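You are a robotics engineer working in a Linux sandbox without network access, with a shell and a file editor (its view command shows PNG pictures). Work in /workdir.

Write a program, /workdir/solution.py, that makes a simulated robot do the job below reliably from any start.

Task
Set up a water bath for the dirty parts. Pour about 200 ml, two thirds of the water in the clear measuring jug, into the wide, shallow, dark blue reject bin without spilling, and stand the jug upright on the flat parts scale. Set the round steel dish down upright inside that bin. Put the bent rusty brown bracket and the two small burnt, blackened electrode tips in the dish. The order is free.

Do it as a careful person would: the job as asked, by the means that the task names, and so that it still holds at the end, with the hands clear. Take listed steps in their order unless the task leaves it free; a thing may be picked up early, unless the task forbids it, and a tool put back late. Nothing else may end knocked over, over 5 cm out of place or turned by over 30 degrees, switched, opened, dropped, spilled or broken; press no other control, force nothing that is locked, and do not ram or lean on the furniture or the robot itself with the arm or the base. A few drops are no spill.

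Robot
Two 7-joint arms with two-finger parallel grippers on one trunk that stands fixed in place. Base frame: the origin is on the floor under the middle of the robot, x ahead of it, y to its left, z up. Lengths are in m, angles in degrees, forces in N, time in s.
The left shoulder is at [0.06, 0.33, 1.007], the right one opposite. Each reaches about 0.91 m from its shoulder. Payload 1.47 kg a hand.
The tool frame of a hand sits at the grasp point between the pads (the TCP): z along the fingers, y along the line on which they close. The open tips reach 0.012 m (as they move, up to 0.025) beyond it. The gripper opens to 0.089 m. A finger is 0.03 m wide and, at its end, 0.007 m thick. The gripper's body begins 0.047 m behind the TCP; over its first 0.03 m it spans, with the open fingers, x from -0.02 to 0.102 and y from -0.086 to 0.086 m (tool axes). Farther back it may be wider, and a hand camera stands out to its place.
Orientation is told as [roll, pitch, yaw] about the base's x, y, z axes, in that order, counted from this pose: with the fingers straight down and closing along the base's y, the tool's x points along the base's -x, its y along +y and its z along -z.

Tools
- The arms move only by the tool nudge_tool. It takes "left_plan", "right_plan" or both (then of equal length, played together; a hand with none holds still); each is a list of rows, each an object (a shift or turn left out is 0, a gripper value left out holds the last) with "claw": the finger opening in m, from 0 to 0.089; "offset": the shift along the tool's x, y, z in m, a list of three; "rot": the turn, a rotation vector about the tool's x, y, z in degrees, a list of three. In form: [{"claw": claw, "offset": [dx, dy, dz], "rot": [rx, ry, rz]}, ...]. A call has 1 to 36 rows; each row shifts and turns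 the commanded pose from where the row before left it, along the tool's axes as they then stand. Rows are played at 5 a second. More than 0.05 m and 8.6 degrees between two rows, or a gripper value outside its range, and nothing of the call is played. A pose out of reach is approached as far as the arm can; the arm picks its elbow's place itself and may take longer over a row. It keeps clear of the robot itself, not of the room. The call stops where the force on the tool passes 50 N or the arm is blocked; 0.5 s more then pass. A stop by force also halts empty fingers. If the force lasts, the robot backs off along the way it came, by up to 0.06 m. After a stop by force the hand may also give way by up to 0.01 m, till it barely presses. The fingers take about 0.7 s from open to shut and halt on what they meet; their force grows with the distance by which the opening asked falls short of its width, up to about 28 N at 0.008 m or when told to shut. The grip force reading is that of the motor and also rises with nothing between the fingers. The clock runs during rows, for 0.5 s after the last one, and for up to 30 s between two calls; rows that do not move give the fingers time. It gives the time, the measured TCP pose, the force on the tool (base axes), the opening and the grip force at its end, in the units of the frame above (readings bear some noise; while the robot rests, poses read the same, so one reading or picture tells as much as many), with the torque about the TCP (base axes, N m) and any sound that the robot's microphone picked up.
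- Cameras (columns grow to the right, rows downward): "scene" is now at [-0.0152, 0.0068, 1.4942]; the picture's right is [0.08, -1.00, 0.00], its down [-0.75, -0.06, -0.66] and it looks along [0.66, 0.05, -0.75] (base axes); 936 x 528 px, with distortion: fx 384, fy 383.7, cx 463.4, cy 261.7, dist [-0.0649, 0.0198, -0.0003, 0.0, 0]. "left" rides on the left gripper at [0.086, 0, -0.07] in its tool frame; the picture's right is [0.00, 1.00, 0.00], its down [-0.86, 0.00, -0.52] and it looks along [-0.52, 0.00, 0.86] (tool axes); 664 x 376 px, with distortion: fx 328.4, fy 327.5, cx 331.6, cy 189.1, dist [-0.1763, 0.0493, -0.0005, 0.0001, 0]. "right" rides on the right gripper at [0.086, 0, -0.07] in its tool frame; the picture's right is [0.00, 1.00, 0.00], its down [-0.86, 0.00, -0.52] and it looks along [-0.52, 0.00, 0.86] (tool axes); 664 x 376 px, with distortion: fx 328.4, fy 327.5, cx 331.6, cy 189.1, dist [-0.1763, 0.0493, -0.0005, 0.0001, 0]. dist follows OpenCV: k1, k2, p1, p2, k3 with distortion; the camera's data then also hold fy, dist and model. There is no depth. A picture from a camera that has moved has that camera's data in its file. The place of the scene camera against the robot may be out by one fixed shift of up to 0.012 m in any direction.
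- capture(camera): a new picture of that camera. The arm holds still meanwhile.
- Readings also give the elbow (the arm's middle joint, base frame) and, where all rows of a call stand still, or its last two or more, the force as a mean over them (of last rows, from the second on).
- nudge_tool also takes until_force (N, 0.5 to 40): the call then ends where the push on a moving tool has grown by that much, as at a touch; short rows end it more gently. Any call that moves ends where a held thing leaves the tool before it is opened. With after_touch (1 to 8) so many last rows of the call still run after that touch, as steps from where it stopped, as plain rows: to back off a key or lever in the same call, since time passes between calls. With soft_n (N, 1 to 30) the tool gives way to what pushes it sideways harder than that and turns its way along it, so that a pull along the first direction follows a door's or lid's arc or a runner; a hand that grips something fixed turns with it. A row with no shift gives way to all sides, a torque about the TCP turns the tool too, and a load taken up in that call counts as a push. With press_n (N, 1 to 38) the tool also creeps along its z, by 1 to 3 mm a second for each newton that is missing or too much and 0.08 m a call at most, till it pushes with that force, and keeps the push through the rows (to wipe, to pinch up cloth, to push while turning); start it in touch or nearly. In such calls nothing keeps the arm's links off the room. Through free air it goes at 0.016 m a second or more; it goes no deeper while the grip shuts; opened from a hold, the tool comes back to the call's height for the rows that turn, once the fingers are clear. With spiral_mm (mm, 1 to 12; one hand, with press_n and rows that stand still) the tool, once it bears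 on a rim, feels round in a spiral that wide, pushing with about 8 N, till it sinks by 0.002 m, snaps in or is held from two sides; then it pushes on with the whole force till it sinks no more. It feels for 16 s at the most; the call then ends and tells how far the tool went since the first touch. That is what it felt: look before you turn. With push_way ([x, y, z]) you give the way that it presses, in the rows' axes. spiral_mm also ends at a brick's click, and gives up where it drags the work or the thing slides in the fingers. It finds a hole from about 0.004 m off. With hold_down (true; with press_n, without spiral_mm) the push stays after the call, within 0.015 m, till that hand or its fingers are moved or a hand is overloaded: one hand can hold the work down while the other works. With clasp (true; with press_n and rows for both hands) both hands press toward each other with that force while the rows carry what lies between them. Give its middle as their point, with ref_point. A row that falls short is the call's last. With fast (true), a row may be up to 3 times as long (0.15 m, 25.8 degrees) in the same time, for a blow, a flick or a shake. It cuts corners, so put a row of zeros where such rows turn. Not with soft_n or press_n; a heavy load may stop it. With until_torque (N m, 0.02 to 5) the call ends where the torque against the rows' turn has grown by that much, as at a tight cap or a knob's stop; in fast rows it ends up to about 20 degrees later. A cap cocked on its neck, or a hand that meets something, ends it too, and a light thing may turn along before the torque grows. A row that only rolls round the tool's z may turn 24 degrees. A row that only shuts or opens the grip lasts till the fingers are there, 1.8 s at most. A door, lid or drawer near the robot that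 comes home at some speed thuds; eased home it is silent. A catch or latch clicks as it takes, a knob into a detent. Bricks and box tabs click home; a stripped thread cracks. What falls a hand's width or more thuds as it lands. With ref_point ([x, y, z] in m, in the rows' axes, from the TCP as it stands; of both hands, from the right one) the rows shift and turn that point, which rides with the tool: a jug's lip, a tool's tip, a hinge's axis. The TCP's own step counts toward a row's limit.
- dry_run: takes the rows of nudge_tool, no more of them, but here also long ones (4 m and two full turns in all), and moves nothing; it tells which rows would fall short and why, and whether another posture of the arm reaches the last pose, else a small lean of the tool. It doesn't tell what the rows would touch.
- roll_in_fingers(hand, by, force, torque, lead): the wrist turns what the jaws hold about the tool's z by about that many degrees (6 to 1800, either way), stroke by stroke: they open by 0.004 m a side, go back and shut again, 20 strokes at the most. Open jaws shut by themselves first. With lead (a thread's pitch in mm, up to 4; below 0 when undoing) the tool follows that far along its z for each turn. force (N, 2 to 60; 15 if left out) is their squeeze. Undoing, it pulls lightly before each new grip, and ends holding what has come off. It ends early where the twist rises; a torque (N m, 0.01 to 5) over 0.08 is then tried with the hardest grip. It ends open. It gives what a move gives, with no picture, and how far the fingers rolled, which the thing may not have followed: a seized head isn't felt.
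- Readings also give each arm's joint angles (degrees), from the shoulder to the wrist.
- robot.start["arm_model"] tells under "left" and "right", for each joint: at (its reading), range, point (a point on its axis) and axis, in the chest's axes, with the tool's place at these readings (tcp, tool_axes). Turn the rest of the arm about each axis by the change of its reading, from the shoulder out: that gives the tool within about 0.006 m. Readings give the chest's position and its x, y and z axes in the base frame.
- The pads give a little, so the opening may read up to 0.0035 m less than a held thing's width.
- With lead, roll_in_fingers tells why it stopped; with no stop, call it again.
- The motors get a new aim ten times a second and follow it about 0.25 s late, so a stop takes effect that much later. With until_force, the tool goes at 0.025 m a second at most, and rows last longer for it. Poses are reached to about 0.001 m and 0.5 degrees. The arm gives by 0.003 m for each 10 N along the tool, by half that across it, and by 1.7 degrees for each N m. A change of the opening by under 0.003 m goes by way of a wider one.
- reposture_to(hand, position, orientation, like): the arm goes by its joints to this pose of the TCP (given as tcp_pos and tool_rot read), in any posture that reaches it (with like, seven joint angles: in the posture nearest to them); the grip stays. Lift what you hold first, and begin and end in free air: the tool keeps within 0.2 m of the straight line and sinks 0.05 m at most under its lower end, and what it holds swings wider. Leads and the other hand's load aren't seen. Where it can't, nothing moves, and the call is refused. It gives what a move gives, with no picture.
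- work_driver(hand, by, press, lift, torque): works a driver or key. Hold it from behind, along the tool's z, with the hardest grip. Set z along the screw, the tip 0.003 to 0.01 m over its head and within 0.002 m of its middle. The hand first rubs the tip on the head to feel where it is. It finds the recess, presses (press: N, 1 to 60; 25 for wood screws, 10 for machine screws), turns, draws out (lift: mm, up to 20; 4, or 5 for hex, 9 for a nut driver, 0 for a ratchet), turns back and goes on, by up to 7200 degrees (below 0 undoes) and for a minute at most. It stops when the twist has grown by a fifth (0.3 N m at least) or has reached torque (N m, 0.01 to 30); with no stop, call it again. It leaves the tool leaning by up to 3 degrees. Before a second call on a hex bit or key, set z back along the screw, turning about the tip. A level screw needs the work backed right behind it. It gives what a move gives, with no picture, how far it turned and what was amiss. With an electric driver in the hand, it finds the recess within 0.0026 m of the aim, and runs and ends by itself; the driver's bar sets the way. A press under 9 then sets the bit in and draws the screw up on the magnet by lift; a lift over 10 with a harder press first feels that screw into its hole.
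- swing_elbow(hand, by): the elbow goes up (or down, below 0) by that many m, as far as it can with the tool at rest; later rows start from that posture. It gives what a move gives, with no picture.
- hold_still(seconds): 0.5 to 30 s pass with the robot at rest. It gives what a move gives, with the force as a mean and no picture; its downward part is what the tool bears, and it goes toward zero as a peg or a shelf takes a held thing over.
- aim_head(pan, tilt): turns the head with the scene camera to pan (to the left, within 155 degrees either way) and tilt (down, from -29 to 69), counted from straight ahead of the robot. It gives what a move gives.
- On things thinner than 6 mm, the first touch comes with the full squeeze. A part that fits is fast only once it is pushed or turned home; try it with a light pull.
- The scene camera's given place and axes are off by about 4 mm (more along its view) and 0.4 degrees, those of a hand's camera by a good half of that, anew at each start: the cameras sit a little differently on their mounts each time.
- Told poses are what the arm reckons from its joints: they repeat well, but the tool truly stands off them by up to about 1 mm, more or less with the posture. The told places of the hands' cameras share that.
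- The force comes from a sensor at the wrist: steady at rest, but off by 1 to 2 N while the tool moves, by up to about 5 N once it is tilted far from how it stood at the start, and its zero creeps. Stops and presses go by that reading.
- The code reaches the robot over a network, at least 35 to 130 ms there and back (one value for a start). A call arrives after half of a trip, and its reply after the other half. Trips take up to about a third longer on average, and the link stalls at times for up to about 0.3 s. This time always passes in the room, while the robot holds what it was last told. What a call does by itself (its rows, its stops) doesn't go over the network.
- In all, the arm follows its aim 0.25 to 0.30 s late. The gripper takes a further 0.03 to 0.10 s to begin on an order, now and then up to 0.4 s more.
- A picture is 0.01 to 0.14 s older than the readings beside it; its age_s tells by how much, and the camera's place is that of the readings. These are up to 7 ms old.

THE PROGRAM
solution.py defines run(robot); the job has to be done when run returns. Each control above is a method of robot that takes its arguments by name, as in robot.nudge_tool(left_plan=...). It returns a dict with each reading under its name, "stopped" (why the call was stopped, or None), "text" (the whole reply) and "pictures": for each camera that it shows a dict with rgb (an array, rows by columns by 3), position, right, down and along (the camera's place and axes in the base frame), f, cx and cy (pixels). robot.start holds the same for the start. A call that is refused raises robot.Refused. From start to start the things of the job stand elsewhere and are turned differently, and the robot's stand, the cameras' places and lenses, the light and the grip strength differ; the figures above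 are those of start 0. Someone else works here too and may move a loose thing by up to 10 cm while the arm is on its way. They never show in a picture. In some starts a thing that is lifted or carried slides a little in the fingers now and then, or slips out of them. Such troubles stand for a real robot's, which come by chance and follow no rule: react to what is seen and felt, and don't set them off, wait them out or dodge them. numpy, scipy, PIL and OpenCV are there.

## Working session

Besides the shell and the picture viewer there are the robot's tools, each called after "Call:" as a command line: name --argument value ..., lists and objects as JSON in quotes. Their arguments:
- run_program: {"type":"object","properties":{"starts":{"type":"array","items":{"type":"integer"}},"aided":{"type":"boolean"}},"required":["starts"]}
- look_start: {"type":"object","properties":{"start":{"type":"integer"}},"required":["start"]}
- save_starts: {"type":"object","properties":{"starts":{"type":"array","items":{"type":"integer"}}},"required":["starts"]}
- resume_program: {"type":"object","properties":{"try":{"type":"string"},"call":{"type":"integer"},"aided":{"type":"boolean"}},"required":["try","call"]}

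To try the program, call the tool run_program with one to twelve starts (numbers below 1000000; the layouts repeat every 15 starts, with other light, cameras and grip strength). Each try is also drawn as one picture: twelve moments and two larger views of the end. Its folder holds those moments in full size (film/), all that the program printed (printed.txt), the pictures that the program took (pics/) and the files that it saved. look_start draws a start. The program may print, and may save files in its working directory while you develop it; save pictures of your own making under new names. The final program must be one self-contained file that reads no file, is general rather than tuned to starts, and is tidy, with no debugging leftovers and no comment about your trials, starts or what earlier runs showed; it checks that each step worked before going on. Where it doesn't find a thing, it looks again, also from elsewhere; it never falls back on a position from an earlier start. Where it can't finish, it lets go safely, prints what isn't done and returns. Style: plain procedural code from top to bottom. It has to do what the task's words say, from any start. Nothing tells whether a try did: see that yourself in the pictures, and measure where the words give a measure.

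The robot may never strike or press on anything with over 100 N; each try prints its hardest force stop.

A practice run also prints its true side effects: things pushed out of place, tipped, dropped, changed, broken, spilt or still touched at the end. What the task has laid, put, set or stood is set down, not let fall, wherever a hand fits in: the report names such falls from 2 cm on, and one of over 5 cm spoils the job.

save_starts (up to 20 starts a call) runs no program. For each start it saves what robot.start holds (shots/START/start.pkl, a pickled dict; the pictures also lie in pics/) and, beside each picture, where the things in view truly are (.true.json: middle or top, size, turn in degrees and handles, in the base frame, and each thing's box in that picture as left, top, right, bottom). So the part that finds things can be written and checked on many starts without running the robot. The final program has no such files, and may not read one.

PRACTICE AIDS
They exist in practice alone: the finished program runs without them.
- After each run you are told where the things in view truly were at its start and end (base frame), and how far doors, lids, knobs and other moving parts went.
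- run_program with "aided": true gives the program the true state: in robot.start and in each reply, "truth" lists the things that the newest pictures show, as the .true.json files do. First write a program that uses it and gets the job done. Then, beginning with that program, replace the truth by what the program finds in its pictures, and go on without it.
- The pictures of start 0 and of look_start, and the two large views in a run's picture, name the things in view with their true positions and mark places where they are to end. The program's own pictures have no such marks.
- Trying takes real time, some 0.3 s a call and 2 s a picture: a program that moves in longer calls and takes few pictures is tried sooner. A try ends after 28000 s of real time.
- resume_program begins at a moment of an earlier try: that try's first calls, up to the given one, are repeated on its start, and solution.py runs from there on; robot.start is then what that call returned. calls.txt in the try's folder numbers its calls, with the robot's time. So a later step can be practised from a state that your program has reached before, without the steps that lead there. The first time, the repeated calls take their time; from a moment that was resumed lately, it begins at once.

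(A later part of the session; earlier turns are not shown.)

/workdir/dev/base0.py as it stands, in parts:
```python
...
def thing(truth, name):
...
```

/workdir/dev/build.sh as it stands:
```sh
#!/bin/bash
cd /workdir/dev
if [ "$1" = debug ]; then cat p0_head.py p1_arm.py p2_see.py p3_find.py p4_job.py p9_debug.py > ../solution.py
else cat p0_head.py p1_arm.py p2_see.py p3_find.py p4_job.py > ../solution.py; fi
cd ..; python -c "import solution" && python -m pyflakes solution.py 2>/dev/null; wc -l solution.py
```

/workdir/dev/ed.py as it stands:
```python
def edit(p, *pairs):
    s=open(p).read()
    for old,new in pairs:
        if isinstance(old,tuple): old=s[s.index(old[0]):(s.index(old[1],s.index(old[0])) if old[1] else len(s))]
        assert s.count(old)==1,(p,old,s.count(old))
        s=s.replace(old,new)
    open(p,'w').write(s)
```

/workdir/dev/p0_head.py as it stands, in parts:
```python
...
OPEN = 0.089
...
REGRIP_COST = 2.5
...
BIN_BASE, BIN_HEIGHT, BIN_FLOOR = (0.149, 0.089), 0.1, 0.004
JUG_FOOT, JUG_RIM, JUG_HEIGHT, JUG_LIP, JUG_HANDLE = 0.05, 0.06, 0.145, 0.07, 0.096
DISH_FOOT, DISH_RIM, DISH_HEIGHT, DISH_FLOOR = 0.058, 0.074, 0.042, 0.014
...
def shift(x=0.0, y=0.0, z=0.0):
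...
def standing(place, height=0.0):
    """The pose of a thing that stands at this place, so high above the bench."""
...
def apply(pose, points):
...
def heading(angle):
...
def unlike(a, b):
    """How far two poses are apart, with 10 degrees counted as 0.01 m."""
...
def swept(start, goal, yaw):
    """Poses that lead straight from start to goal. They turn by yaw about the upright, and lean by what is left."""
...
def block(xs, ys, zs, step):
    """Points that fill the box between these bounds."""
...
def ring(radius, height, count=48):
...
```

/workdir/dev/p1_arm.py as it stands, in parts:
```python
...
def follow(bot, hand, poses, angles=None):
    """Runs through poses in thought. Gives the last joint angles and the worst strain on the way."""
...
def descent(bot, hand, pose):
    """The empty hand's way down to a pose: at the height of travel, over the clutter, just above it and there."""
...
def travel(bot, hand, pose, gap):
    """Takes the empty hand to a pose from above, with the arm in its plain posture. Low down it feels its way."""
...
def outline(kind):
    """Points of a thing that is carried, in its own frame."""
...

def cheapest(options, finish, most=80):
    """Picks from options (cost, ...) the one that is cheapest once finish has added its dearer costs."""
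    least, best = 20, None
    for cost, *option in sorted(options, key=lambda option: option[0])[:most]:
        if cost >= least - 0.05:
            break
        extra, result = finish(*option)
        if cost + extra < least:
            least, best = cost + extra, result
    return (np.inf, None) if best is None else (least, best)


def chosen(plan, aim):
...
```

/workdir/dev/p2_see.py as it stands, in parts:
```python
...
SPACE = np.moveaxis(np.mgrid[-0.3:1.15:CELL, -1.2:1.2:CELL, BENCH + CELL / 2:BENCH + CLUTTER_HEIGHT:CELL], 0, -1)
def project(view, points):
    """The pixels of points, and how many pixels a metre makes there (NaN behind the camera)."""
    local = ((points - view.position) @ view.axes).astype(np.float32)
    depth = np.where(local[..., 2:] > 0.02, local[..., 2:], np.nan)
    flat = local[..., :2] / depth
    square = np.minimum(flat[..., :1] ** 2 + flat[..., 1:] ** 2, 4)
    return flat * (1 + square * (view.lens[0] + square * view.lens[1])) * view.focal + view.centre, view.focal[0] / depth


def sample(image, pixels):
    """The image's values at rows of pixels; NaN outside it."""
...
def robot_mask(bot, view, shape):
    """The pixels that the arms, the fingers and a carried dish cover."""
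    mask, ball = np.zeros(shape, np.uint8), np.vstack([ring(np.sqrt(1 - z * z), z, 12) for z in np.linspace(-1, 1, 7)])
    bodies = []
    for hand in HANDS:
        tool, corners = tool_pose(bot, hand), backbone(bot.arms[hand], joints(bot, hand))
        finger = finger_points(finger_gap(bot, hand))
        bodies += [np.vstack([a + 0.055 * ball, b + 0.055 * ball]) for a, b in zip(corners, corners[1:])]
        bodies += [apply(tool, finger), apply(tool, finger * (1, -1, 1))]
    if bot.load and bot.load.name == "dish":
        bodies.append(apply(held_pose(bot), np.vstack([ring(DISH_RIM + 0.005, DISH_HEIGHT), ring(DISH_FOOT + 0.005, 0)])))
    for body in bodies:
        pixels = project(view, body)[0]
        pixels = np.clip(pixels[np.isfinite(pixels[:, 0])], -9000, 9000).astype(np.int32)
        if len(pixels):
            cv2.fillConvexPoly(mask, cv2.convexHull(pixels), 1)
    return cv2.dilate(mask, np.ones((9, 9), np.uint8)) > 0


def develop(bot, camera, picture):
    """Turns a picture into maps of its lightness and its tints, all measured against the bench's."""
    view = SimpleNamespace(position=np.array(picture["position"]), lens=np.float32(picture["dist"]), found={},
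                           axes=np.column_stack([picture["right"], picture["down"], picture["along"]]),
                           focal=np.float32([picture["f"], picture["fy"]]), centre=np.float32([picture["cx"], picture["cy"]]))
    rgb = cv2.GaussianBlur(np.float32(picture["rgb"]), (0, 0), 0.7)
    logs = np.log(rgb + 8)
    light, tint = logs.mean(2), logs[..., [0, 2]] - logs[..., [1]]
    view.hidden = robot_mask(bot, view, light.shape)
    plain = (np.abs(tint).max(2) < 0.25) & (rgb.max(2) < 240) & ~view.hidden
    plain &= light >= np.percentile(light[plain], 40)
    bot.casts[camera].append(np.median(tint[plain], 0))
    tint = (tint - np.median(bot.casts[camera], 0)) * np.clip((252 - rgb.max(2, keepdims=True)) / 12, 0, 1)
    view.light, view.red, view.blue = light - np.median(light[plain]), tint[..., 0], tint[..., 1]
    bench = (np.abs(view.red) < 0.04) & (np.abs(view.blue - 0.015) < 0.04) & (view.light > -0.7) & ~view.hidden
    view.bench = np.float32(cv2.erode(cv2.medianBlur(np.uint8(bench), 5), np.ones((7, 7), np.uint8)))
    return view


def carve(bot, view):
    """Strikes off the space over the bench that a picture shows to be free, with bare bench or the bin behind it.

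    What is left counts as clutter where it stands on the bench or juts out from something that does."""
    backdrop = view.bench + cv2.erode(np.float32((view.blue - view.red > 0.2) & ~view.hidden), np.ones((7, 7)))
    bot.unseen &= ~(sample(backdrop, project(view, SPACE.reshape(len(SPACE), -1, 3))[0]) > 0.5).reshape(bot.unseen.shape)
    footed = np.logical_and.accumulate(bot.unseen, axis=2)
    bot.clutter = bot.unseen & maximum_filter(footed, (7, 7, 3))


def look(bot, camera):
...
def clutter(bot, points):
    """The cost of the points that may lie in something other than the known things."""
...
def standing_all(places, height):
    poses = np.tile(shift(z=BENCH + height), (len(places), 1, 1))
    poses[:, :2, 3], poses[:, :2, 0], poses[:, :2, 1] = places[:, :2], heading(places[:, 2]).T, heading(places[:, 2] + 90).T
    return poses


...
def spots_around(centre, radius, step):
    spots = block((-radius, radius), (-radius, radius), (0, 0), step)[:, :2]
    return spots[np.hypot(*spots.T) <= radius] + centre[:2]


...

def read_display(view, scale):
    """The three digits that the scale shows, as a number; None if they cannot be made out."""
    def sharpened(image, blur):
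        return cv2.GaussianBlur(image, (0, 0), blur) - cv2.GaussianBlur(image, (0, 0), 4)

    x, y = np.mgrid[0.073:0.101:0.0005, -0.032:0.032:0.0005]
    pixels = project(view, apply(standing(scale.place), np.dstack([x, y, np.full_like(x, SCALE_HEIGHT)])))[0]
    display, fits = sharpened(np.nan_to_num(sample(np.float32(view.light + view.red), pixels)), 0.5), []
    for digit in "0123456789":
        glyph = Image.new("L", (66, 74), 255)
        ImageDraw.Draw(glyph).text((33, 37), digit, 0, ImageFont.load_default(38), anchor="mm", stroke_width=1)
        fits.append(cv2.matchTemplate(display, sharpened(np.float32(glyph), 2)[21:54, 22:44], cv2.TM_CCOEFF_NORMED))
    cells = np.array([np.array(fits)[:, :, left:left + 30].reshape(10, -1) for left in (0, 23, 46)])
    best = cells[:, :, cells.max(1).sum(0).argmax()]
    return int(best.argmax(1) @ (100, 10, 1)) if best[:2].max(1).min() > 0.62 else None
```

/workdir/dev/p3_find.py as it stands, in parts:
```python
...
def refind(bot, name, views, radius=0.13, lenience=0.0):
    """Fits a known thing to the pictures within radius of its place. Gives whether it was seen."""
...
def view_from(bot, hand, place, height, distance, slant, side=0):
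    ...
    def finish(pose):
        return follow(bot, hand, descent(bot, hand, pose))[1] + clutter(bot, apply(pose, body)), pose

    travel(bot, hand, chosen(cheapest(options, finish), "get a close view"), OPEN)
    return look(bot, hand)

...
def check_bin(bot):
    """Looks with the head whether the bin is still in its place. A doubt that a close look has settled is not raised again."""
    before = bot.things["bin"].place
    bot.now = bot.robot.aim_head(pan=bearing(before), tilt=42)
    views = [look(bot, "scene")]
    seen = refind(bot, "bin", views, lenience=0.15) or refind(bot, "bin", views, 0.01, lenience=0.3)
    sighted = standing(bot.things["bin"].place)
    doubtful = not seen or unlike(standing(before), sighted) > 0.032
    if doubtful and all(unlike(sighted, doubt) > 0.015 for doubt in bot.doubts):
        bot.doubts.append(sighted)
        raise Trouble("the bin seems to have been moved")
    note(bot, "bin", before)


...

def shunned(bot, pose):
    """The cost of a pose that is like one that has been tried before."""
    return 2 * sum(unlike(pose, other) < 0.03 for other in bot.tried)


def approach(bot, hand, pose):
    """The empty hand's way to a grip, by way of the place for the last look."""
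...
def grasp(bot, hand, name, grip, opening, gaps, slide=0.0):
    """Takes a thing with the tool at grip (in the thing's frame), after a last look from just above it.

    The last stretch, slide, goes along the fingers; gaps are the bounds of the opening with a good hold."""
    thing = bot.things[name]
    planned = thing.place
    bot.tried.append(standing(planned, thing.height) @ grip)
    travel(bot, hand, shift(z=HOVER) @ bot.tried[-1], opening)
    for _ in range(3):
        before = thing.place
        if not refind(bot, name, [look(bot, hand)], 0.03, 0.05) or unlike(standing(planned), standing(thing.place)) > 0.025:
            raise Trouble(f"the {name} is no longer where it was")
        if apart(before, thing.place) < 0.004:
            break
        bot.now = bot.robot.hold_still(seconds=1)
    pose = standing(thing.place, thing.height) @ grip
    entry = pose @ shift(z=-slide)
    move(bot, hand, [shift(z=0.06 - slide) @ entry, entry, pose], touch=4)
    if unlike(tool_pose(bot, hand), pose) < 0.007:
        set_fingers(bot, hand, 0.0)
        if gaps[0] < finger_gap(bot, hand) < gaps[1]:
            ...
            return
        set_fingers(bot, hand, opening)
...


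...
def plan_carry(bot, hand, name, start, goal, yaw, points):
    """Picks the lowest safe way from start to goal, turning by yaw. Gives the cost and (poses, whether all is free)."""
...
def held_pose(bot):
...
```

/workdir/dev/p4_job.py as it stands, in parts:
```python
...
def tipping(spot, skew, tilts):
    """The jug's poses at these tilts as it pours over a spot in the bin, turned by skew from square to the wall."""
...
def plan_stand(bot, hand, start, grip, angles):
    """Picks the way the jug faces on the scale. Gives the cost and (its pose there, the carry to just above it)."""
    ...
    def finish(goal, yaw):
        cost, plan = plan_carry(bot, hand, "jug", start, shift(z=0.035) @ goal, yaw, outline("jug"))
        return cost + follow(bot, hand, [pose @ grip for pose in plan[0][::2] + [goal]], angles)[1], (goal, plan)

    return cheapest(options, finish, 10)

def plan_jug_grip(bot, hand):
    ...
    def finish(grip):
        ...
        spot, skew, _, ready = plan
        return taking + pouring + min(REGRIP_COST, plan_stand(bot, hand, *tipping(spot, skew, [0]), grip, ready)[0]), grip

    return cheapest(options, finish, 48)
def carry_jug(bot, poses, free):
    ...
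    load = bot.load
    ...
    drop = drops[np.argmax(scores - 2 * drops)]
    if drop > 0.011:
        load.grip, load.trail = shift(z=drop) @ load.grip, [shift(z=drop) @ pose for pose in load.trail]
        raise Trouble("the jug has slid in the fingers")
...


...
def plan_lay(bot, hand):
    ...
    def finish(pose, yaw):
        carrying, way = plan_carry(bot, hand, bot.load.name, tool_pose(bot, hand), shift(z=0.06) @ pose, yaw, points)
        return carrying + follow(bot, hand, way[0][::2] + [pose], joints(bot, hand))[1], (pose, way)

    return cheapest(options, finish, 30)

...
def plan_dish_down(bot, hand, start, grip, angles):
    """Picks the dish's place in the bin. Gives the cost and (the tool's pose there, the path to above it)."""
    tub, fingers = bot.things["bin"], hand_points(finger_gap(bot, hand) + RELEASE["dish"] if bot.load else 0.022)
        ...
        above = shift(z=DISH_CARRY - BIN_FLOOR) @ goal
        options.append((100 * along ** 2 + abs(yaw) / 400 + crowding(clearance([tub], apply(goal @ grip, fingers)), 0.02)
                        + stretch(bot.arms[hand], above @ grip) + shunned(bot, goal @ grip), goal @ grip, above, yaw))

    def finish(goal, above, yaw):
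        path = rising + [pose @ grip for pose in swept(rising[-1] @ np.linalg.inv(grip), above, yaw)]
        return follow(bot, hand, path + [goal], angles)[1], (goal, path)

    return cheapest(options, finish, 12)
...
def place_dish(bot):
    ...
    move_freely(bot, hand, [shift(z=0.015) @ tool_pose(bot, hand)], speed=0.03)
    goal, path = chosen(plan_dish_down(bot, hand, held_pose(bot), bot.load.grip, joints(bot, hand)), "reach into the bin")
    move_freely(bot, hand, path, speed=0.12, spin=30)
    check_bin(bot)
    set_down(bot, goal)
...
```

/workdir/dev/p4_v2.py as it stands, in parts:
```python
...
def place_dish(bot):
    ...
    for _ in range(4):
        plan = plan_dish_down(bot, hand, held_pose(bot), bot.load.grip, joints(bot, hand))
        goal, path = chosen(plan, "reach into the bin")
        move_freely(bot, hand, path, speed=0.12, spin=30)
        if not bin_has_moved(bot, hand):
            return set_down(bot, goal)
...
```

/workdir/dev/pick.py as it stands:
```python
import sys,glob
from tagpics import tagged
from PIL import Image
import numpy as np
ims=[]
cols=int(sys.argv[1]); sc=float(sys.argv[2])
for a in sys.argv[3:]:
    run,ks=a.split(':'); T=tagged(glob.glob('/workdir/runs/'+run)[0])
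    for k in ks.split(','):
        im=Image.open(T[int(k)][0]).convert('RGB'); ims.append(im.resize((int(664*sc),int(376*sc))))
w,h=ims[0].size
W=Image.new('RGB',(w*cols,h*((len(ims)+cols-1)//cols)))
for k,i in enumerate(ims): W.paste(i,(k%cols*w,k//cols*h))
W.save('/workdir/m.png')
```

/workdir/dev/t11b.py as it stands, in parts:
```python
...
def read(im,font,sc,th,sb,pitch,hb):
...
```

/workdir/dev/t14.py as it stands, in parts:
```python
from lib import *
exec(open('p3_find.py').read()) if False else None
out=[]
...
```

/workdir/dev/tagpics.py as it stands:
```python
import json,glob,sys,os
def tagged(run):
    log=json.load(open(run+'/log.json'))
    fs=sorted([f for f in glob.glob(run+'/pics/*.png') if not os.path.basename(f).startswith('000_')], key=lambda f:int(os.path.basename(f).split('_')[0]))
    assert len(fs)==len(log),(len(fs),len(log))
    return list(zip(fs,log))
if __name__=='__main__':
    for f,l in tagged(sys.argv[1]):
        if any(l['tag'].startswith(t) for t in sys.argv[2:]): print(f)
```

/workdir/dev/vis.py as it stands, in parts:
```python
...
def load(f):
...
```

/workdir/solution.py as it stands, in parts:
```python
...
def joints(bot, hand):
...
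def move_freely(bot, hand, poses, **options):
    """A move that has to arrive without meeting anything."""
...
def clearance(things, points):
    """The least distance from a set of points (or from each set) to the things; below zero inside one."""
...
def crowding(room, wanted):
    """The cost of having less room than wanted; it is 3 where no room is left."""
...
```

```bash
cd /workdir/dev; python - <<'E'
from ed import edit
edit('p3_find.py' if 'def read_display' in open('p3_find.py').read() else 'p2_see.py',
 ('np.float32(view.light + view.red), pixels)), 0.5)','np.float32(view.light), pixels)), 0.5)'),
 ('ImageFont.load_default(38), anchor="mm", stroke_width=1)','ImageFont.load_default(39), anchor="mm")'))
edit('p2_see.py',
 ('''    spots = block((-radius, radius), (-radius, radius), (0, 0), step)[:, :2]
    return''','''    row = step * np.arange(-(radius // step), radius // step + 1)
    spots = np.array(np.meshgrid(row, row)).reshape(2, -1).T
    return'''))
edit('p3_find.py',('refind(bot, "bin", views, 0.01, lenience=0.3)','refind(bot, "bin", views, 0.015, lenience=0.3)'))
E
cat /tmp/slide.py; python /tmp/slide.py '02[01]_*'; grep -B8 -A3 TROUBLE ../runs/021_start60/trace.txt | cut -c1-200 | tail -50; grep -A3 'check_bin' ../runs/021_start{54,61}/trace.txt | grep refind | cut -c1-200
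```

```text
import sys; sys.path.insert(0,'/workdir/dev')
from lib import *
import glob
for run in sorted(glob.glob('/workdir/runs/'+sys.argv[1])):
    for k,(bot,v,l) in enumerate(replay(run)):
        if l['load']!='jug' or l['camera']=='scene': continue
        held=tool_pose(bot,l['camera'])@np.linalg.inv(np.array(l['grip']))
        if held[2,2]<0.99: continue
        t=[t for t in l['truth'] if t['name']=='measuring jug']
        drops=np.arange(-0.02,0.05,0.002)
        s=match([v],jug_shape(l['water']),np.array([held@shift(z=-d) for d in drops]),0.003)
        h=l['camera']
        print(run[-11:],k,l['water'],'est %.3f score %.2f'%(drops[s.argmax()],s.max()),'at0 %.2f'%s[10],'true',t and (round(held[2,3]-np.mean(t[0]['foot_top_z'])+0.0725,4),t[0]['foot_top_z'],t[0]['tilt']), l['now'][h+'_finger_gap'],l['now'][h+'_grip_force'],l['now'][h+'_ft_force'],l['now'][h+'_wrist_torque'])
020_start39 10 300 est -0.008 score 0.38 at0 0.15 true (np.float64(-0.0002), [0.923, 1.073], 2) 0.0059 24.4 [-0.3, 0.5, -4.2] [-0.02, 0.21, 0.0]
020_start39 12 300 est -0.008 score 0.39 at0 0.13 true (np.float64(-0.001), [0.923, 1.074], 2) 0.0059 25.3 [-0.5, 0.0, -4.5] [-0.01, 0.18, -0.02]
020_start39 20 300 est 0.008 score 0.52 at0 0.30 true (np.float64(0.015), [0.907, 1.057], 1) 0.0053 23.7 [0.4, -0.5, -4.6] [-0.03, 0.25, 0.0]
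020_start39 29 100 est -0.010 score 0.46 at0 0.34 true (np.float64(0.0007), [0.952, 1.099], 1) 0.0053 23.7 [0.0, 0.6, -3.2] [-0.02, 0.13, 0.0]
020_start39 38 135 est -0.000 score 0.48 at0 0.48 true (np.float64(-0.0005), [0.925, 1.073], 1) 0.0076 24.6 [-0.8, 1.1, -4.3] [-0.31, -0.1, -0.06]
020_start39 40 100 est -0.000 score 0.45 at0 0.45 true (np.float64(0.0039), [0.947, 1.095], 1) 0.0073 25.2 [-0.7, 0.9, -3.8] [-0.25, -0.11, -0.05]
020_start46 9 300 est -0.000 score 0.31 at0 0.31 true (np.float64(-0.0002), [0.924, 1.071], 0) 0.0078 28.0 [1.1, 0.9, -4.0] [-0.21, 0.41, -0.07]
020_start46 11 100 est -0.000 score 0.41 at0 0.41 true (np.float64(0.0028), [0.946, 1.096], 2) 0.0078 27.9 [1.2, 0.3, -2.0] [-0.12, 0.3, -0.06]
020_start52 10 300 est 0.002 score 0.54 at0 0.53 true (np.float64(0.0006), [0.924, 1.071], 1) 0.006 20.5 [-0.2, 0.0, -4.4] [-0.15, 0.16, 0.0]
020_start52 12 100 est 0.006 score 0.63 at0 0.56 true (np.float64(0.0009), [0.95, 1.096], 0) 0.006 20.8 [-0.3, 0.3, -2.4] [-0.12, 0.05, -0.01]
020_start55 10 300 est -0.006 score 0.52 at0 0.44 true (np.float64(0.0006), [0.925, 1.071], 0) 0.0056 27.4 [0.0, 0.4, -4.8] [-0.07, -0.25, 0.0]
020_start55 12 100 est -0.004 score 0.49 at0 0.48 true (np.float64(-0.0001), [0.951, 1.098], 1) 0.0056 27.3 [0.0, 0.4, -3.0] [0.03, -0.1, 0.0]
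020_start59 9 300 est -0.002 score 0.48 at0 0.44 true (np.float64(0.0034), [0.921, 1.067], 0) 0.0059 27.6 [0.1, -0.1, -4.3] [-0.18, 0.15, 0.0]
020_start59 11 100 est 0.008 score 0.52 at0 0.37 true (np.float64(0.0088), [0.942, 1.09], 1) 0.0055 27.1 [-0.1, 0.0, -2.4] [-0.07, 0.11, 0.0]
020_start79 9 300 est -0.006 score 0.44 at0 0.37 true (np.float64(-0.0002), [0.924, 1.072], 1) 0.0077 28.1 [0.2, 0.1, -5.1] [-0.24, 0.08, 0.0]
020_start79 11 100 est -0.000 score 0.58 at0 0.58 true (np.float64(0.0052), [0.944, 1.095], 2) 0.0077 28.4 [0.0, -0.1, -3.2] [-0.12, 0.02, 0.02]
021_start58 10 300 est -0.004 score 0.56 at0 0.45 true (np.float64(-0.0006), [0.924, 1.072], 1) 0.0065 23.5 [-0.6, -0.6, -4.2] [-0.07, 0.1, -0.02]
021_start58 12 100 est -0.004 score 0.57 at0 0.56 true (np.float64(-0.0007), [0.951, 1.099], 1) 0.0065 24.0 [-0.3, -0.4, -2.2] [-0.03, 0.05, -0.02]
021_start60 10 300 est -0.004 score 0.24 at0 0.23 true (np.float64(-0.0013), [0.925, 1.072], 1) 0.0077 23.9 [-0.8, 0.8, -5.0] [-0.17, 0.14, 0.02]
021_start60 12 100 est 0.048 score 0.10 at0 0.04 true (np.float64(-0.0012), [0.952, 1.099], 1) 0.0077 23.6 [-0.4, 1.0, -2.7] [-0.16, 0.07, -0.01]
021_start61 10 300 est -0.002 score 0.37 at0 0.36 true (np.float64(-0.0003), [0.925, 1.071], 0) 0.0077 28.6 [-0.6, 0.9, -5.2] [-0.26, 0.1, 0.01]
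021_start61 12 100 est 0.004 score 0.34 at0 0.31 true (np.float64(0.0043), [0.947, 1.094], 0) 0.0077 27.3 [-0.2, -0.1, -2.9] [-0.11, 0.03, 0.01]
021_start62 11 300 est -0.002 score 0.50 at0 0.49 true (np.float64(0.0012), [0.922, 1.07], 1) 0.0057 27.7 [0.0, -0.2, -4.5] [-0.11, 0.2, 0.0]
021_start62 13 100 est 0.006 score 0.57 at0 0.41 true (np.float64(0.0009), [0.95, 1.097], 1) 0.0057 27.3 [-0.1, 0.2, -2.2] [-0.09, 0.11, 0.0]
021_start63 10 300 est 0.002 score 0.49 at0 0.46 true (np.float64(0.0002), [0.924, 1.071], 0) 0.0059 24.2 [0.2, -0.2, -4.4] [0.07, 0.29, 0.01]
021_start63 12 100 est 0.010 score 0.47 at0 0.35 true (np.float64(0.0006), [0.951, 1.098], 1) 0.0059 23.0 [-0.1, -0.1, -2.2] [0.03, 0.12, 0.02]
021_start65 10 300 est -0.006 score 0.48 at0 0.34 true (np.float64(0.0049), [0.92, 1.066], 0) 0.0056 27.6 [-0.2, -0.5, -4.4] [0.06, 0.24, 0.0]
021_start65 12 100 est -0.004 score 0.31 at0 0.29 true (np.float64(0.0063), [0.938, 1.096], 4) 0.0056 26.7 [-0.2, 0.0, -2.8] [-0.02, 0.15, 0.0]
021_start65 21 139 est -0.004 score 0.41 at0 0.38 true (np.float64(-0.0006), [0.923, 1.071], 1) 0.0065 27.8 [-0.2, -0.3, -3.1] [-0.01, 0.13, 0.0]
021_start65 23 100 est -0.004 score 0.48 at0 0.42 true (np.float64(-0.0005), [0.952, 1.099], 0) 0.0065 27.7 [-0.4, -0.3, -2.3] [-0.03, 0.07, -0.02]
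021_start66 10 300 est -0.002 score 0.44 at0 0.43 true (np.float64(-0.0002), [0.925, 1.071], 1) 0.0064 27.9 [0.9, 0.1, -3.8] [-0.08, 0.37, -0.02]
021_start66 12 100 est 0.006 score 0.47 at0 0.42 true (np.float64(-0.0005), [0.952, 1.099], 1) 0.0064 27.9 [0.8, 0.6, -1.6] [-0.08, 0.25, -0.04]
021_start67 10 300 est -0.004 score 0.54 at0 0.42 true (np.float64(0.0003), [0.923, 1.07], 1) 0.0056 27.5 [-0.3, 0.2, -4.5] [-0.16, 0.15, 0.0]
021_start67 12 100 est 0.002 score 0.62 at0 0.61 true (np.float64(0.0005), [0.951, 1.097], 0) 0.0056 27.2 [-0.2, 0.1, -2.2] [-0.1, 0.08, 0.0]
021_start68 10 300 est 0.002 score 0.57 at0 0.56 true (np.float64(0.0035), [0.921, 1.067], 0) 0.0056 27.9 [0.2, -0.4, -4.4] [0.01, 0.27, 0.01]
021_start68 12 100 est 0.002 score 0.60 at0 0.52 true (np.float64(0.0057), [0.945, 1.096], 2) 0.0056 27.0 [0.3, 0.2, -2.7] [0.0, 0.2, 0.0]
021_start71 10 300 est -0.006 score 0.55 at0 0.42 true (np.float64(-0.0003), [0.925, 1.071], 0) 0.0061 27.6 [0.0, 0.1, -4.4] [-0.06, 0.25, 0.01]
021_start71 12 100 est -0.000 score 0.68 at0 0.68 true (np.float64(0.0003), [0.951, 1.097], 0) 0.0061 27.8 [-0.1, -0.1, -2.7] [-0.02, 0.12, 0.02]
021_start72 10 300 est -0.000 score 0.54 at0 0.54 true (np.float64(0.0), [0.923, 1.071], 1) 0.0068 26.5 [0.1, -0.4, -4.4] [-0.19, 0.09, 0.02]
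021_start72 12 100 est 0.004 score 0.62 at0 0.61 true (np.float64(-0.0001), [0.953, 1.099], 0) 0.0065 26.5 [0.5, -0.1, -2.6] [-0.12, 0.11, 0.02]
 139.6    refind bracket True [0.572 0.41  8.75 ] on bench err 3mm yaw 1 | 0.79@0 0.79@0 0.67@4 0.66@14 0.1s
 139.6    grip opening 0.072 clutter 0.40 0.1s
 139.6    plan take the bracket: cost 0.60
 149.1    move  off [-0.  0. -0.] tcp [0.569 0.41  0.996] z [ 0.33  0.05 -0.94] gap 0.072 F [-0.2, -0.1, 0.1] q [-9, -5, 0, 125, 0, 41, -1]
 149.1 look #16 left grasp<outer
 149.1    refind bracket True [0.569 0.411 7.5  ] on bench err 1mm yaw -0 | 0.74@0 0.74@0 0.55@8 0.55@8 0.1s
 152.7    move  off [-0.     0.001 -0.   ] tcp [0.566 0.411 0.93 ] z [ 0.34  0.05 -0.94] gap 0.072 F [0.2, -0.3, 0.0] q [-9, -1, 0, 132, 1, 29, -2]
 154.3    shut 0.0
 157.5 !! TROUBLE Trouble('the fingers got no hold of the bracket')
 163.3    move  off [-0.001 -0.001 -0.001] tcp [0.684 0.304 1.095] z [ 0.66 -0.03 -0.75] gap 0.089 F [0.3, -0.3, 0.1] q [-3, 2, 5, 112, 0, 25, 0]
 163.3 look #17 left view_from<close_in
 163.3    refind dish True [0.75  0.305 0.   ] on bench err 2mm | 0.75@0 0.32@10 0.27@19 0.21@32 0.0s
--
 320.0    refind dish True [0.751 0.308 0.   ] on bench err 5mm | 0.65@0 0.47@4 0.32@12 0.24@24 0.0s
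 321.7 look #36 left grasp<outer
 321.7    refind dish True [0.75  0.309 0.   ] on bench err 6mm | 0.64@0 0.60@3 0.27@20 0.23@38 0.0s
 325.8    move  off [0.    0.001 0.001] tcp [0.769 0.24  0.943] z [ 0.4   0.42 -0.81] gap 0.0301 F [0.7, -1.0, 1.7] q [18, 38, -4, 76, -36, 53, 43]
 327.1    shut 0.0048
 327.1    GRASPED dish tcp [0.768 0.24  0.942] z [ 0.4   0.42 -0.81] gap 0.0048 F [-2.7, -1.6, 2.1] q [18, 38, -4, 76, -36, 53, 44]
 328.3    plan reach into the bin: cost 0.53
 330.6    move the held thing left the tool; the commanded p off [ 0.087  0.312 -0.002] tcp [0.728 0.245 1.08 ] z [ 0.41  0.41 -0.81] gap 0.0 F [-0.5, -0.8, 1.5] q [19, 26, -3, 74, -33, 65, 36]
 330.6 !! TROUBLE Trouble('the left hand was stopped in row 9 (left hand): the held thing left the tool; the commanded pose is now the measured one')
 338.9 look #37 left view_from<close_in
 338.9    refind bin True [  0.659  -0.051 180.375] on bench err 1mm yaw 0 | 0.91@0 0.91@0 0.69@15 0.58@54 0.2s
 344.6    move  off [-0.    -0.    -0.001] tcp [0.644 0.315 1.096] z [ 0.66 -0.02 -0.75] gap 0.089 F [-0.1, -0.5, 0.4] q [3, -6, -1, 121, 0, 24, 0]
../runs/021_start54/trace.txt-  79.1    refind bin False [  0.617   0.178 -19.875] on bench err 4mm yaw 0 | 0.39@12 0.35@51 0.35@12 0.33@74 0.1s
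../runs/021_start61/trace.txt-  71.3    refind bin True [ 0.426  0.493 67.125] on bench err 0mm yaw 1 | 0.49@0 0.44@84 0.42@88 0.42@53 0.1s
../runs/021_start61/trace.txt-  78.4    refind bin True [ 0.427  0.489 65.625] on bench err 4mm yaw -0 | 0.79@0 0.68@49 0.45@70 0.36@81 0.2s
../runs/021_start61/trace.txt- 309.7    refind bin True [ 0.426  0.493 65.25 ] on bench err 0mm yaw -1 | 0.62@0 0.48@43 0.42@51 0.27@88 0.2s
../runs/021_start61/trace.txt- 374.8    refind bin False [ 0.428  0.494 66.   ] on bench err 2mm yaw 0 | 0.29@6 0.17@128 0.16@77 0.15@52 0.2s
```

```bash
cd /workdir/dev; python pick.py 2 1 '021_start60:10,12' '021_start54:11,12' 2>&1 | tail -1; grep -n "look #" ../runs/021_start54/trace.txt | tail -5; python pick.py 2 1 '021_start60:10,12,36,38'
```

```text
IndexError: list index out of range
18:  41.8 look #6 right view_from<find_handle
21:  49.9 look #7 right view_from<find_handle
27:  71.1 look #8 left grasp<outer
29:  72.9 look #9 left grasp<outer
34:  79.1 look #10 scene check_bin<serve_jug
```

View /workdir/m.png

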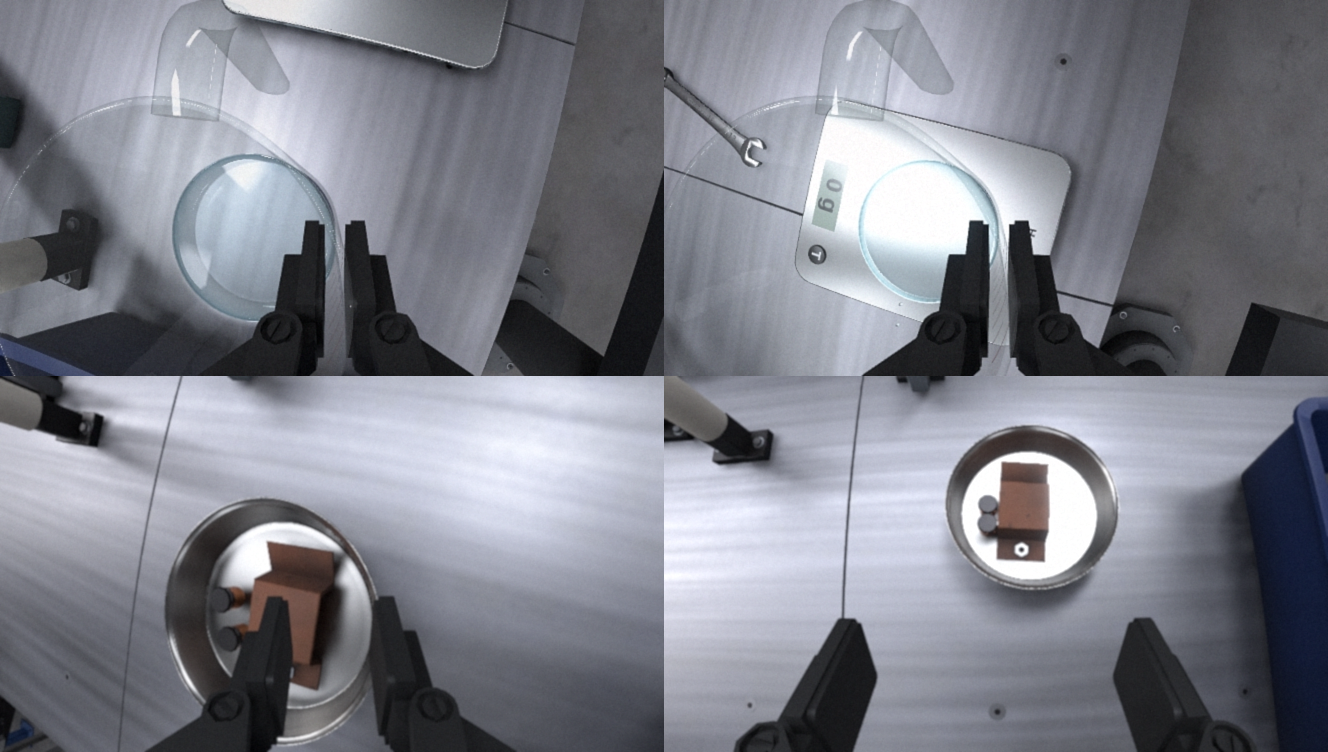

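```bash
cd /workdir/dev; python - <<'E'
from ed import edit
edit('p4_job.py',('    if drop > 0.011:\n','    if drop > 0.011 and scores.max() > 0.25:\n'))
E
grep -B9 -A14 TROUBLE ../runs/021_start67/trace.txt | cut -c1-220 | head -70
```

```text
 138.2    move  off [-0. -0.  0.] tcp [0.737 0.409 1.07 ] z [ 0.71  0.08 -0.7 ] gap 0.0888 F [-0.2, 0.2, 0.3] q [-3, 12, -3, 106, 2, 16, -1]
 138.2 look #15 left view_from<close_in
 138.2    refind bracket True [ 0.819  0.437 67.5  ] on bench err 3mm yaw -0 | 0.72@0 0.57@14 0.51@17 0.29@15 0.1s
 138.2    grip opening 0.072 clutter 1.44 0.1s
 138.2    plan take the bracket: cost 4.71
 151.5    move  off [-0.    -0.     0.001] tcp [0.815 0.429 0.995] z [ 0.31  0.76 -0.57] gap 0.0722 F [0.0, 0.2, 0.5] q [9, 51, -8, 54, -52, 66, 92]
 151.5 look #16 left grasp<outer
 151.5    refind bracket True [ 0.819  0.437 68.75 ] on bench err 3mm yaw 1 | 0.76@0 0.32@18 0.27@25 0.26@24 0.1s
 152.8    move the force on the tool changed by as much as w off [ 0.001 -0.001  0.067] tcp [0.816 0.429 0.996] z [ 0.31  0.76 -0.57] gap 0.0722 F [0.1, -0.9, 1.3] q [9, 52, -8, 52, -51, 66, 91]
 153.6 !! TROUBLE Trouble('the fingers got no hold of the bracket')
 161.8    move  off [ 0.001  0.    -0.   ] tcp [0.672 0.252 1.096] z [ 0.65 -0.09 -0.75] gap 0.0888 F [-0.1, 0.0, 0.0] q [6, 0, 1, 114, 1, 25, -1]
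 161.8 look #17 left view_from<close_in
 161.8    refind dish True [0.74  0.246 0.   ] on bench err 4mm | 0.77@0 0.38@8 0.32@12 0.27@17 0.0s
 169.5    move  off [-0.     0.    -0.001] tcp [0.738 0.425 1.069] z [ 0.71  0.1  -0.69] gap 0.0888 F [0.0, 0.0, 0.1] q [-7, 13, -1, 106, 0, 16, 0]
 169.5 look #18 left view_from<close_in
 169.5    refind bracket True [ 0.819  0.436 67.5  ] on bench err 2mm yaw -0 | 0.73@0 0.56@15 0.52@11 0.22@24 0.1s
 169.5    grip opening 0.076 clutter 2.71 0.1s
 169.5    plan take the bracket: cost 4.60
 180.8    move  off [-0.  0. -0.] tcp [0.816 0.437 1.001] z [ 0.47 -0.19 -0.86] gap 0.0759 F [-0.3, -0.1, 0.1] q [-13, 43, 2, 60, 19, 53, -42]
 180.8 look #19 left grasp<outer
 180.8    refind bracket True [ 0.817  0.437 68.75 ] on bench err 4mm yaw 1 | 0.74@0 0.54@17 0.41@19 0.26@18 0.1s
 184.5    move  off [-0.001  0.    -0.   ] tcp [0.813 0.438 0.936] z [ 0.47 -0.18 -0.87] gap 0.0759 F [0.0, -0.2, -0.1] q [-14, 44, 3, 68, 20, 44, -45]
 186.2    shut 0.0485
 186.2    GRASPED bracket tcp [0.813 0.438 0.937] z [ 0.47 -0.18 -0.87] gap 0.0485 F [-0.2, 0.0, -0.2] q [-14, 44, 3, 68, 20, 44, -45]
--
 213.7 look #23 left view_from<close_in
 213.7    refind first tip True [0.459 0.565 0.   ] on bench err 3mm | 0.75@0 -1.05@78 -1.06@105 -1.07@85 0.1s
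 213.7    grip opening 0.046 clutter 0.00 0.5s
 213.7    plan take the first tip: cost 0.15
 223.5    move  off [-0.001  0.001 -0.001] tcp [0.457 0.565 0.994] z [ 0.14  0.09 -0.99] gap 0.0462 F [0.0, -0.1, 0.1] q [-28, -10, -2, 126, -1, 54, 1]
 223.5 look #24 left grasp<outer
 223.5    refind first tip True [0.462 0.567 0.   ] on bench err 1mm | 0.80@0 0.67@3 0.43@7 0.43@9 0.0s
 227.1    move  off [ 0.    -0.     0.001] tcp [0.461 0.566 0.931] z [ 0.15  0.09 -0.98] gap 0.0462 F [0.0, -0.3, 0.0] q [-28, -5, -3, 132, -1, 43, 1]
 228.3    shut 0.0
 231.0 !! TROUBLE Trouble('the fingers got no hold of the first tip')
 237.0    move  off [-0.     0.001 -0.   ] tcp [0.669 0.253 1.096] z [ 0.65 -0.09 -0.76] gap 0.0888 F [0.2, -0.1, 0.0] q [-7, 0, 14, 114, 1, 26, -1]
 237.0 look #25 left view_from<close_in
 237.0    refind dish True [0.737 0.244 0.   ] on bench err 3mm | 0.80@0 0.52@6 0.34@16 0.33@16 0.0s
 241.8 look #26 left view_from<close_in
 241.8    refind first tip True [0.481 0.512 0.   ] on bench err 3mm | 0.79@0 0.58@7 0.56@5 -1.06@64 0.0s
 245.2 look #27 left view_from<close_in
 245.2    refind first tip True [0.481 0.512 0.   ] on bench err 3mm | 0.70@0 0.57@4 -1.05@70 -1.06@96 0.1s
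 245.2    grip opening 0.046 clutter 0.00 0.5s
 245.2    plan take the first tip: cost 0.15
 254.8    move  off [ 0. -0.  0.] tcp [0.48  0.511 0.996] z [ 0.16  0.07 -0.99] gap 0.0455 F [0.1, 0.0, -0.2] q [-22, -11, -2, 126, 0, 54, 0]
 254.8 look #28 left grasp<outer
 254.8    refind first tip True [0.485 0.513 0.   ] on bench err 1mm | 0.84@0 0.63@4 0.43@8 0.38@5 0.0s
 256.6 look #29 left grasp<outer
 256.6    refind first tip True [0.485 0.513 0.   ] on bench err 1mm | 0.85@0 0.64@4 0.43@8 0.31@32 0.0s
```

```bash
cd /workdir/dev; python pick.py 2 1 '021_start67:15,16,1,19'; python - <<'E'
import json,glob
f=glob.glob('/workdir/shots/7/pics/*scene*.true.json')[0]
for t in json.load(open(f)):
    print({k:v for k,v in t.items() if k in('name','centre','top','size','yaw','foot_top_z')})
E
```

```text
Traceback (most recent call last):
  File "<stdin>", line 4, in <module>
AttributeError: 'str' object has no attribute 'items'
```

View /workdir/m.png

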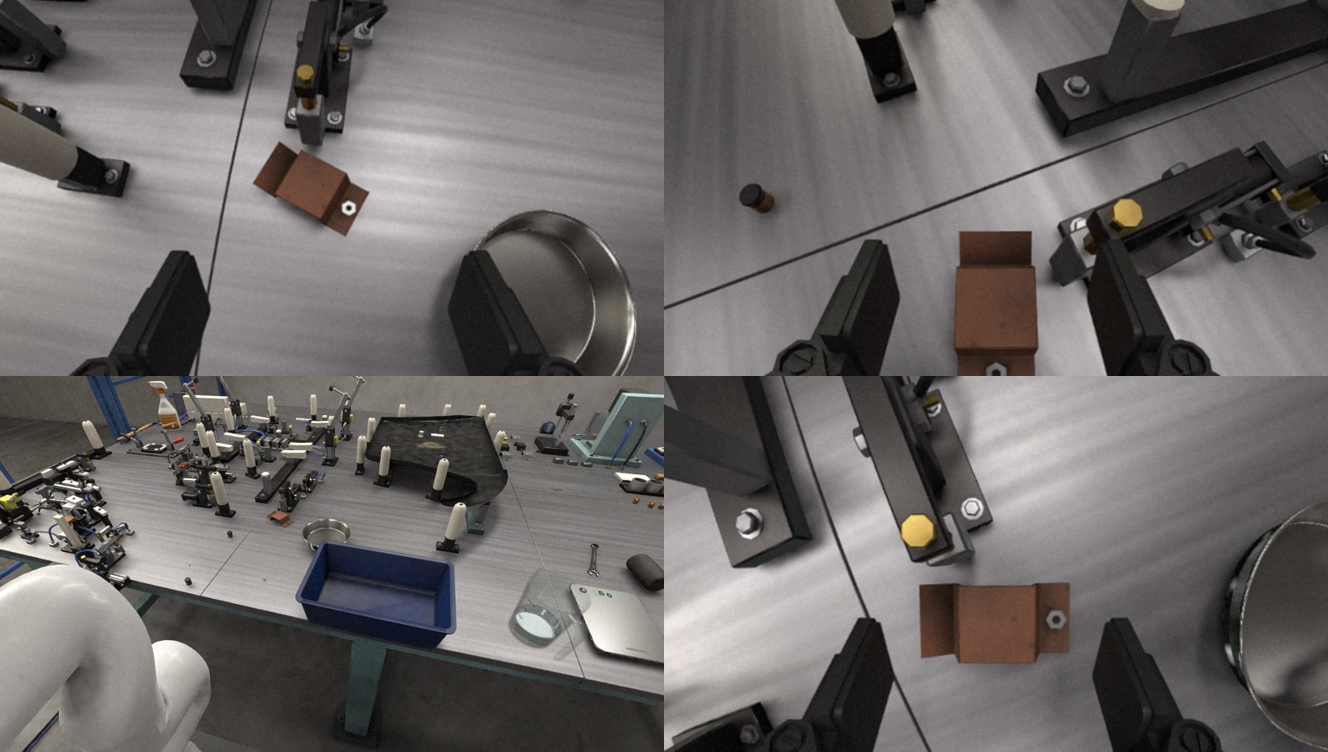

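```bash
cd /workdir/dev; for f in p0_head p1_arm p2_see p3_find p4_job; do cp $f.py ${f%%_*}_v3.py; done; grep -n "^def \|^# ---" p3_find.py | head -5; python - <<'E'
from ed import edit
edit('p4_job.py',
('''        cost, plan = plan_carry(bot, hand, "jug", start, shift(z=0.035) @ goal, yaw, outline("jug"))
''','''        cost, plan = plan_carry(bot, hand, "jug", start, shift(z=0.035) @ goal, yaw, outline("jug"))
        if plan is None:
            return np.inf, None
'''),
('''shift(z=0.06) @ pose, yaw, points)
''','''shift(z=0.06) @ pose, yaw, points)
        if way is None:
            return np.inf, None
'''))
edit('p3_find.py',
('''        return follow(bot, hand, descent(bot, hand, pose))[1] + clutter(bot, apply(pose, body)), pose

    travel(bot, hand, chosen(cheapest(options, finish), "get a close view"), OPEN)
''','''        cost = follow(bot, hand, descent(bot, hand, pose))[1]
        return cost + clutter(bot, apply(pose, body)) + shunned(bot, pose), pose

    bot.tried.append(chosen(cheapest(options, finish), "get a close view"))
    travel(bot, hand, bot.tried[-1], OPEN)
    bot.tried.pop()
'''),
('''def shunned(bot, pose):
    """The cost of a pose that is like one that has been tried before."""
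    return 2 * sum(unlike(pose, other) < 0.03 for other in bot.tried)


''',''))
edit('p1_arm.py',('def cheapest(','''def shunned(bot, pose):
    """The cost of a pose that is like one that has been tried before."""
    return 2 * sum(unlike(pose, other) < 0.03 for other in bot.tried)


def cheapest('''))
E
./build.sh; awk 'length>120{print FILENAME": "FNR": "length}' p0_head.py p1_arm.py p2_see.py p3_find.py p4_job.py; python - <<'E'
import re
s=open('/workdir/solution.py').read()
import ast
t=ast.parse(s)
names=set()
for n in t.body:
    if isinstance(n,(ast.FunctionDef,ast.ClassDef)): names.add(n.name)
    elif isinstance(n,ast.Assign):
        for x in ast.walk(n.targets[0]):
            if isinstance(x,ast.Name): names.add(x.id)
print([n for n in names if len(re.findall(r'\b'+n+r'\b',s))<2])
E
```

```text
3:# ---------------------------------------------------------------- keeping track of things
5:def support(bot, kind, place):
17:def note(bot, name, place):
28:def looks_of(bot, kind, on="bench"):
34:def is_twin(bot, name, place, radius):
1397 solution.py
p2_see.py: 15: 121
p2_see.py: 33: 122
p2_see.py: 46: 126
p2_see.py: 66: 121
p2_see.py: 208: 124
p3_find.py: 171: 127
p3_find.py: 201: 124
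p4_job.py: 88: 122
p4_job.py: 293: 121
p4_job.py: 331: 122
['JUG_HANDLE', 'run']
```

```bash
cd /workdir/dev; python - <<'E'
from ed import edit
edit('p0_head.py',('JUG_FOOT, JUG_RIM, JUG_HEIGHT, JUG_LIP, JUG_HANDLE = 0.05, 0.06, 0.145, 0.07, 0.096','JUG_FOOT, JUG_RIM, JUG_HEIGHT, JUG_LIP = 0.05, 0.06, 0.145, 0.07'))
edit('p2_see.py',
('''    return flat * (1 + square * (view.lens[0] + square * view.lens[1])) * view.focal + view.centre, view.focal[0] / depth
''','''    bent = flat * (1 + square * (view.lens[0] + square * view.lens[1]))
    return bent * view.focal + view.centre, view.focal[0] / depth
'''),
('''        bodies.append(apply(held_pose(bot), np.vstack([ring(DISH_RIM + 0.005, DISH_HEIGHT), ring(DISH_FOOT + 0.005, 0)])))
''','''        dish = np.vstack([ring(DISH_RIM + 0.005, DISH_HEIGHT), ring(DISH_FOOT + 0.005, 0)])
        bodies.append(apply(held_pose(bot), dish))
'''),
('''                           focal=np.float32([picture["f"], picture["fy"]]), centre=np.float32([picture["cx"], picture["cy"]]))
''','''                           focal=np.float32([picture["f"], picture["fy"]]),
                           centre=np.float32([picture["cx"], picture["cy"]]))
'''),
('''    bot.unseen &= ~(sample(backdrop, project(view, SPACE.reshape(len(SPACE), -1, 3))[0]) > 0.5).reshape(bot.unseen.shape)
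''','''    free = sample(backdrop, project(view, SPACE.reshape(len(SPACE), -1, 3))[0]) > 0.5
    bot.unseen &= ~free.reshape(bot.unseen.shape)
'''),
('''    poses[:, :2, 3], poses[:, :2, 0], poses[:, :2, 1] = places[:, :2], heading(places[:, 2]).T, heading(places[:, 2] + 90).T
''','''    poses[:, :2, 0], poses[:, :2, 1] = heading(places[:, 2]).T, heading(places[:, 2] + 90).T
    poses[:, :2, 3] = places[:, :2]
'''))
edit('p3_find.py',
('''    """Looks with the head whether the bin is still in its place. A doubt that a close look has settled is not raised again."""
''','''    """Looks with the head whether the bin is still in its place. The same doubt is not raised twice."""
'''),
('''        if not refind(bot, name, [look(bot, hand)], 0.03, 0.05) or unlike(standing(planned), standing(thing.place)) > 0.025:
''','''        seen = refind(bot, name, [look(bot, hand)], 0.03, 0.05)
        if not seen or unlike(standing(planned), standing(thing.place)) > 0.025:
'''))
edit('p4_job.py',
('''        return taking + pouring + min(REGRIP_COST, plan_stand(bot, hand, *tipping(spot, skew, [0]), grip, ready)[0]), grip
''','''        onward = plan_stand(bot, hand, *tipping(spot, skew, [0]), grip, ready)[0]
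        return taking + pouring + min(REGRIP_COST, onward), grip
'''),
('''        options.append((100 * along ** 2 + abs(yaw) / 400 + crowding(clearance([tub], apply(goal @ grip, fingers)), 0.02)
''','''        room = clearance([tub], apply(goal @ grip, fingers))
        options.append((100 * along ** 2 + abs(yaw) / 400 + crowding(room, 0.02)
'''),
('''    goal, path = chosen(plan_dish_down(bot, hand, held_pose(bot), bot.load.grip, joints(bot, hand)), "reach into the bin")
    move_freely(bot, hand, path, speed=0.12, spin=30)
''','''    plan = plan_dish_down(bot, hand, held_pose(bot), bot.load.grip, joints(bot, hand))
    goal, way = chosen(plan, "reach into the bin")
    move_freely(bot, hand, way, speed=0.12, spin=30)
'''),
('''(the tool's pose there, the path to above it)''','''(the tool's pose there, the way to above it)'''),
('''        path = rising + [pose @ grip for pose in swept(rising[-1] @ np.linalg.inv(grip), above, yaw)]
        return follow(bot, hand, path + [goal], angles)[1], (goal, path)
''','''        way = rising + [pose @ grip for pose in swept(rising[-1] @ np.linalg.inv(grip), above, yaw)]
        return follow(bot, hand, way + [goal], angles)[1], (goal, way)
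'''))
E
./build.sh; awk 'length>120{print FILENAME": "FNR": "length}' ../solution.py; ./build.sh debug
```

```text
1406 solution.py
1494 solution.py
```

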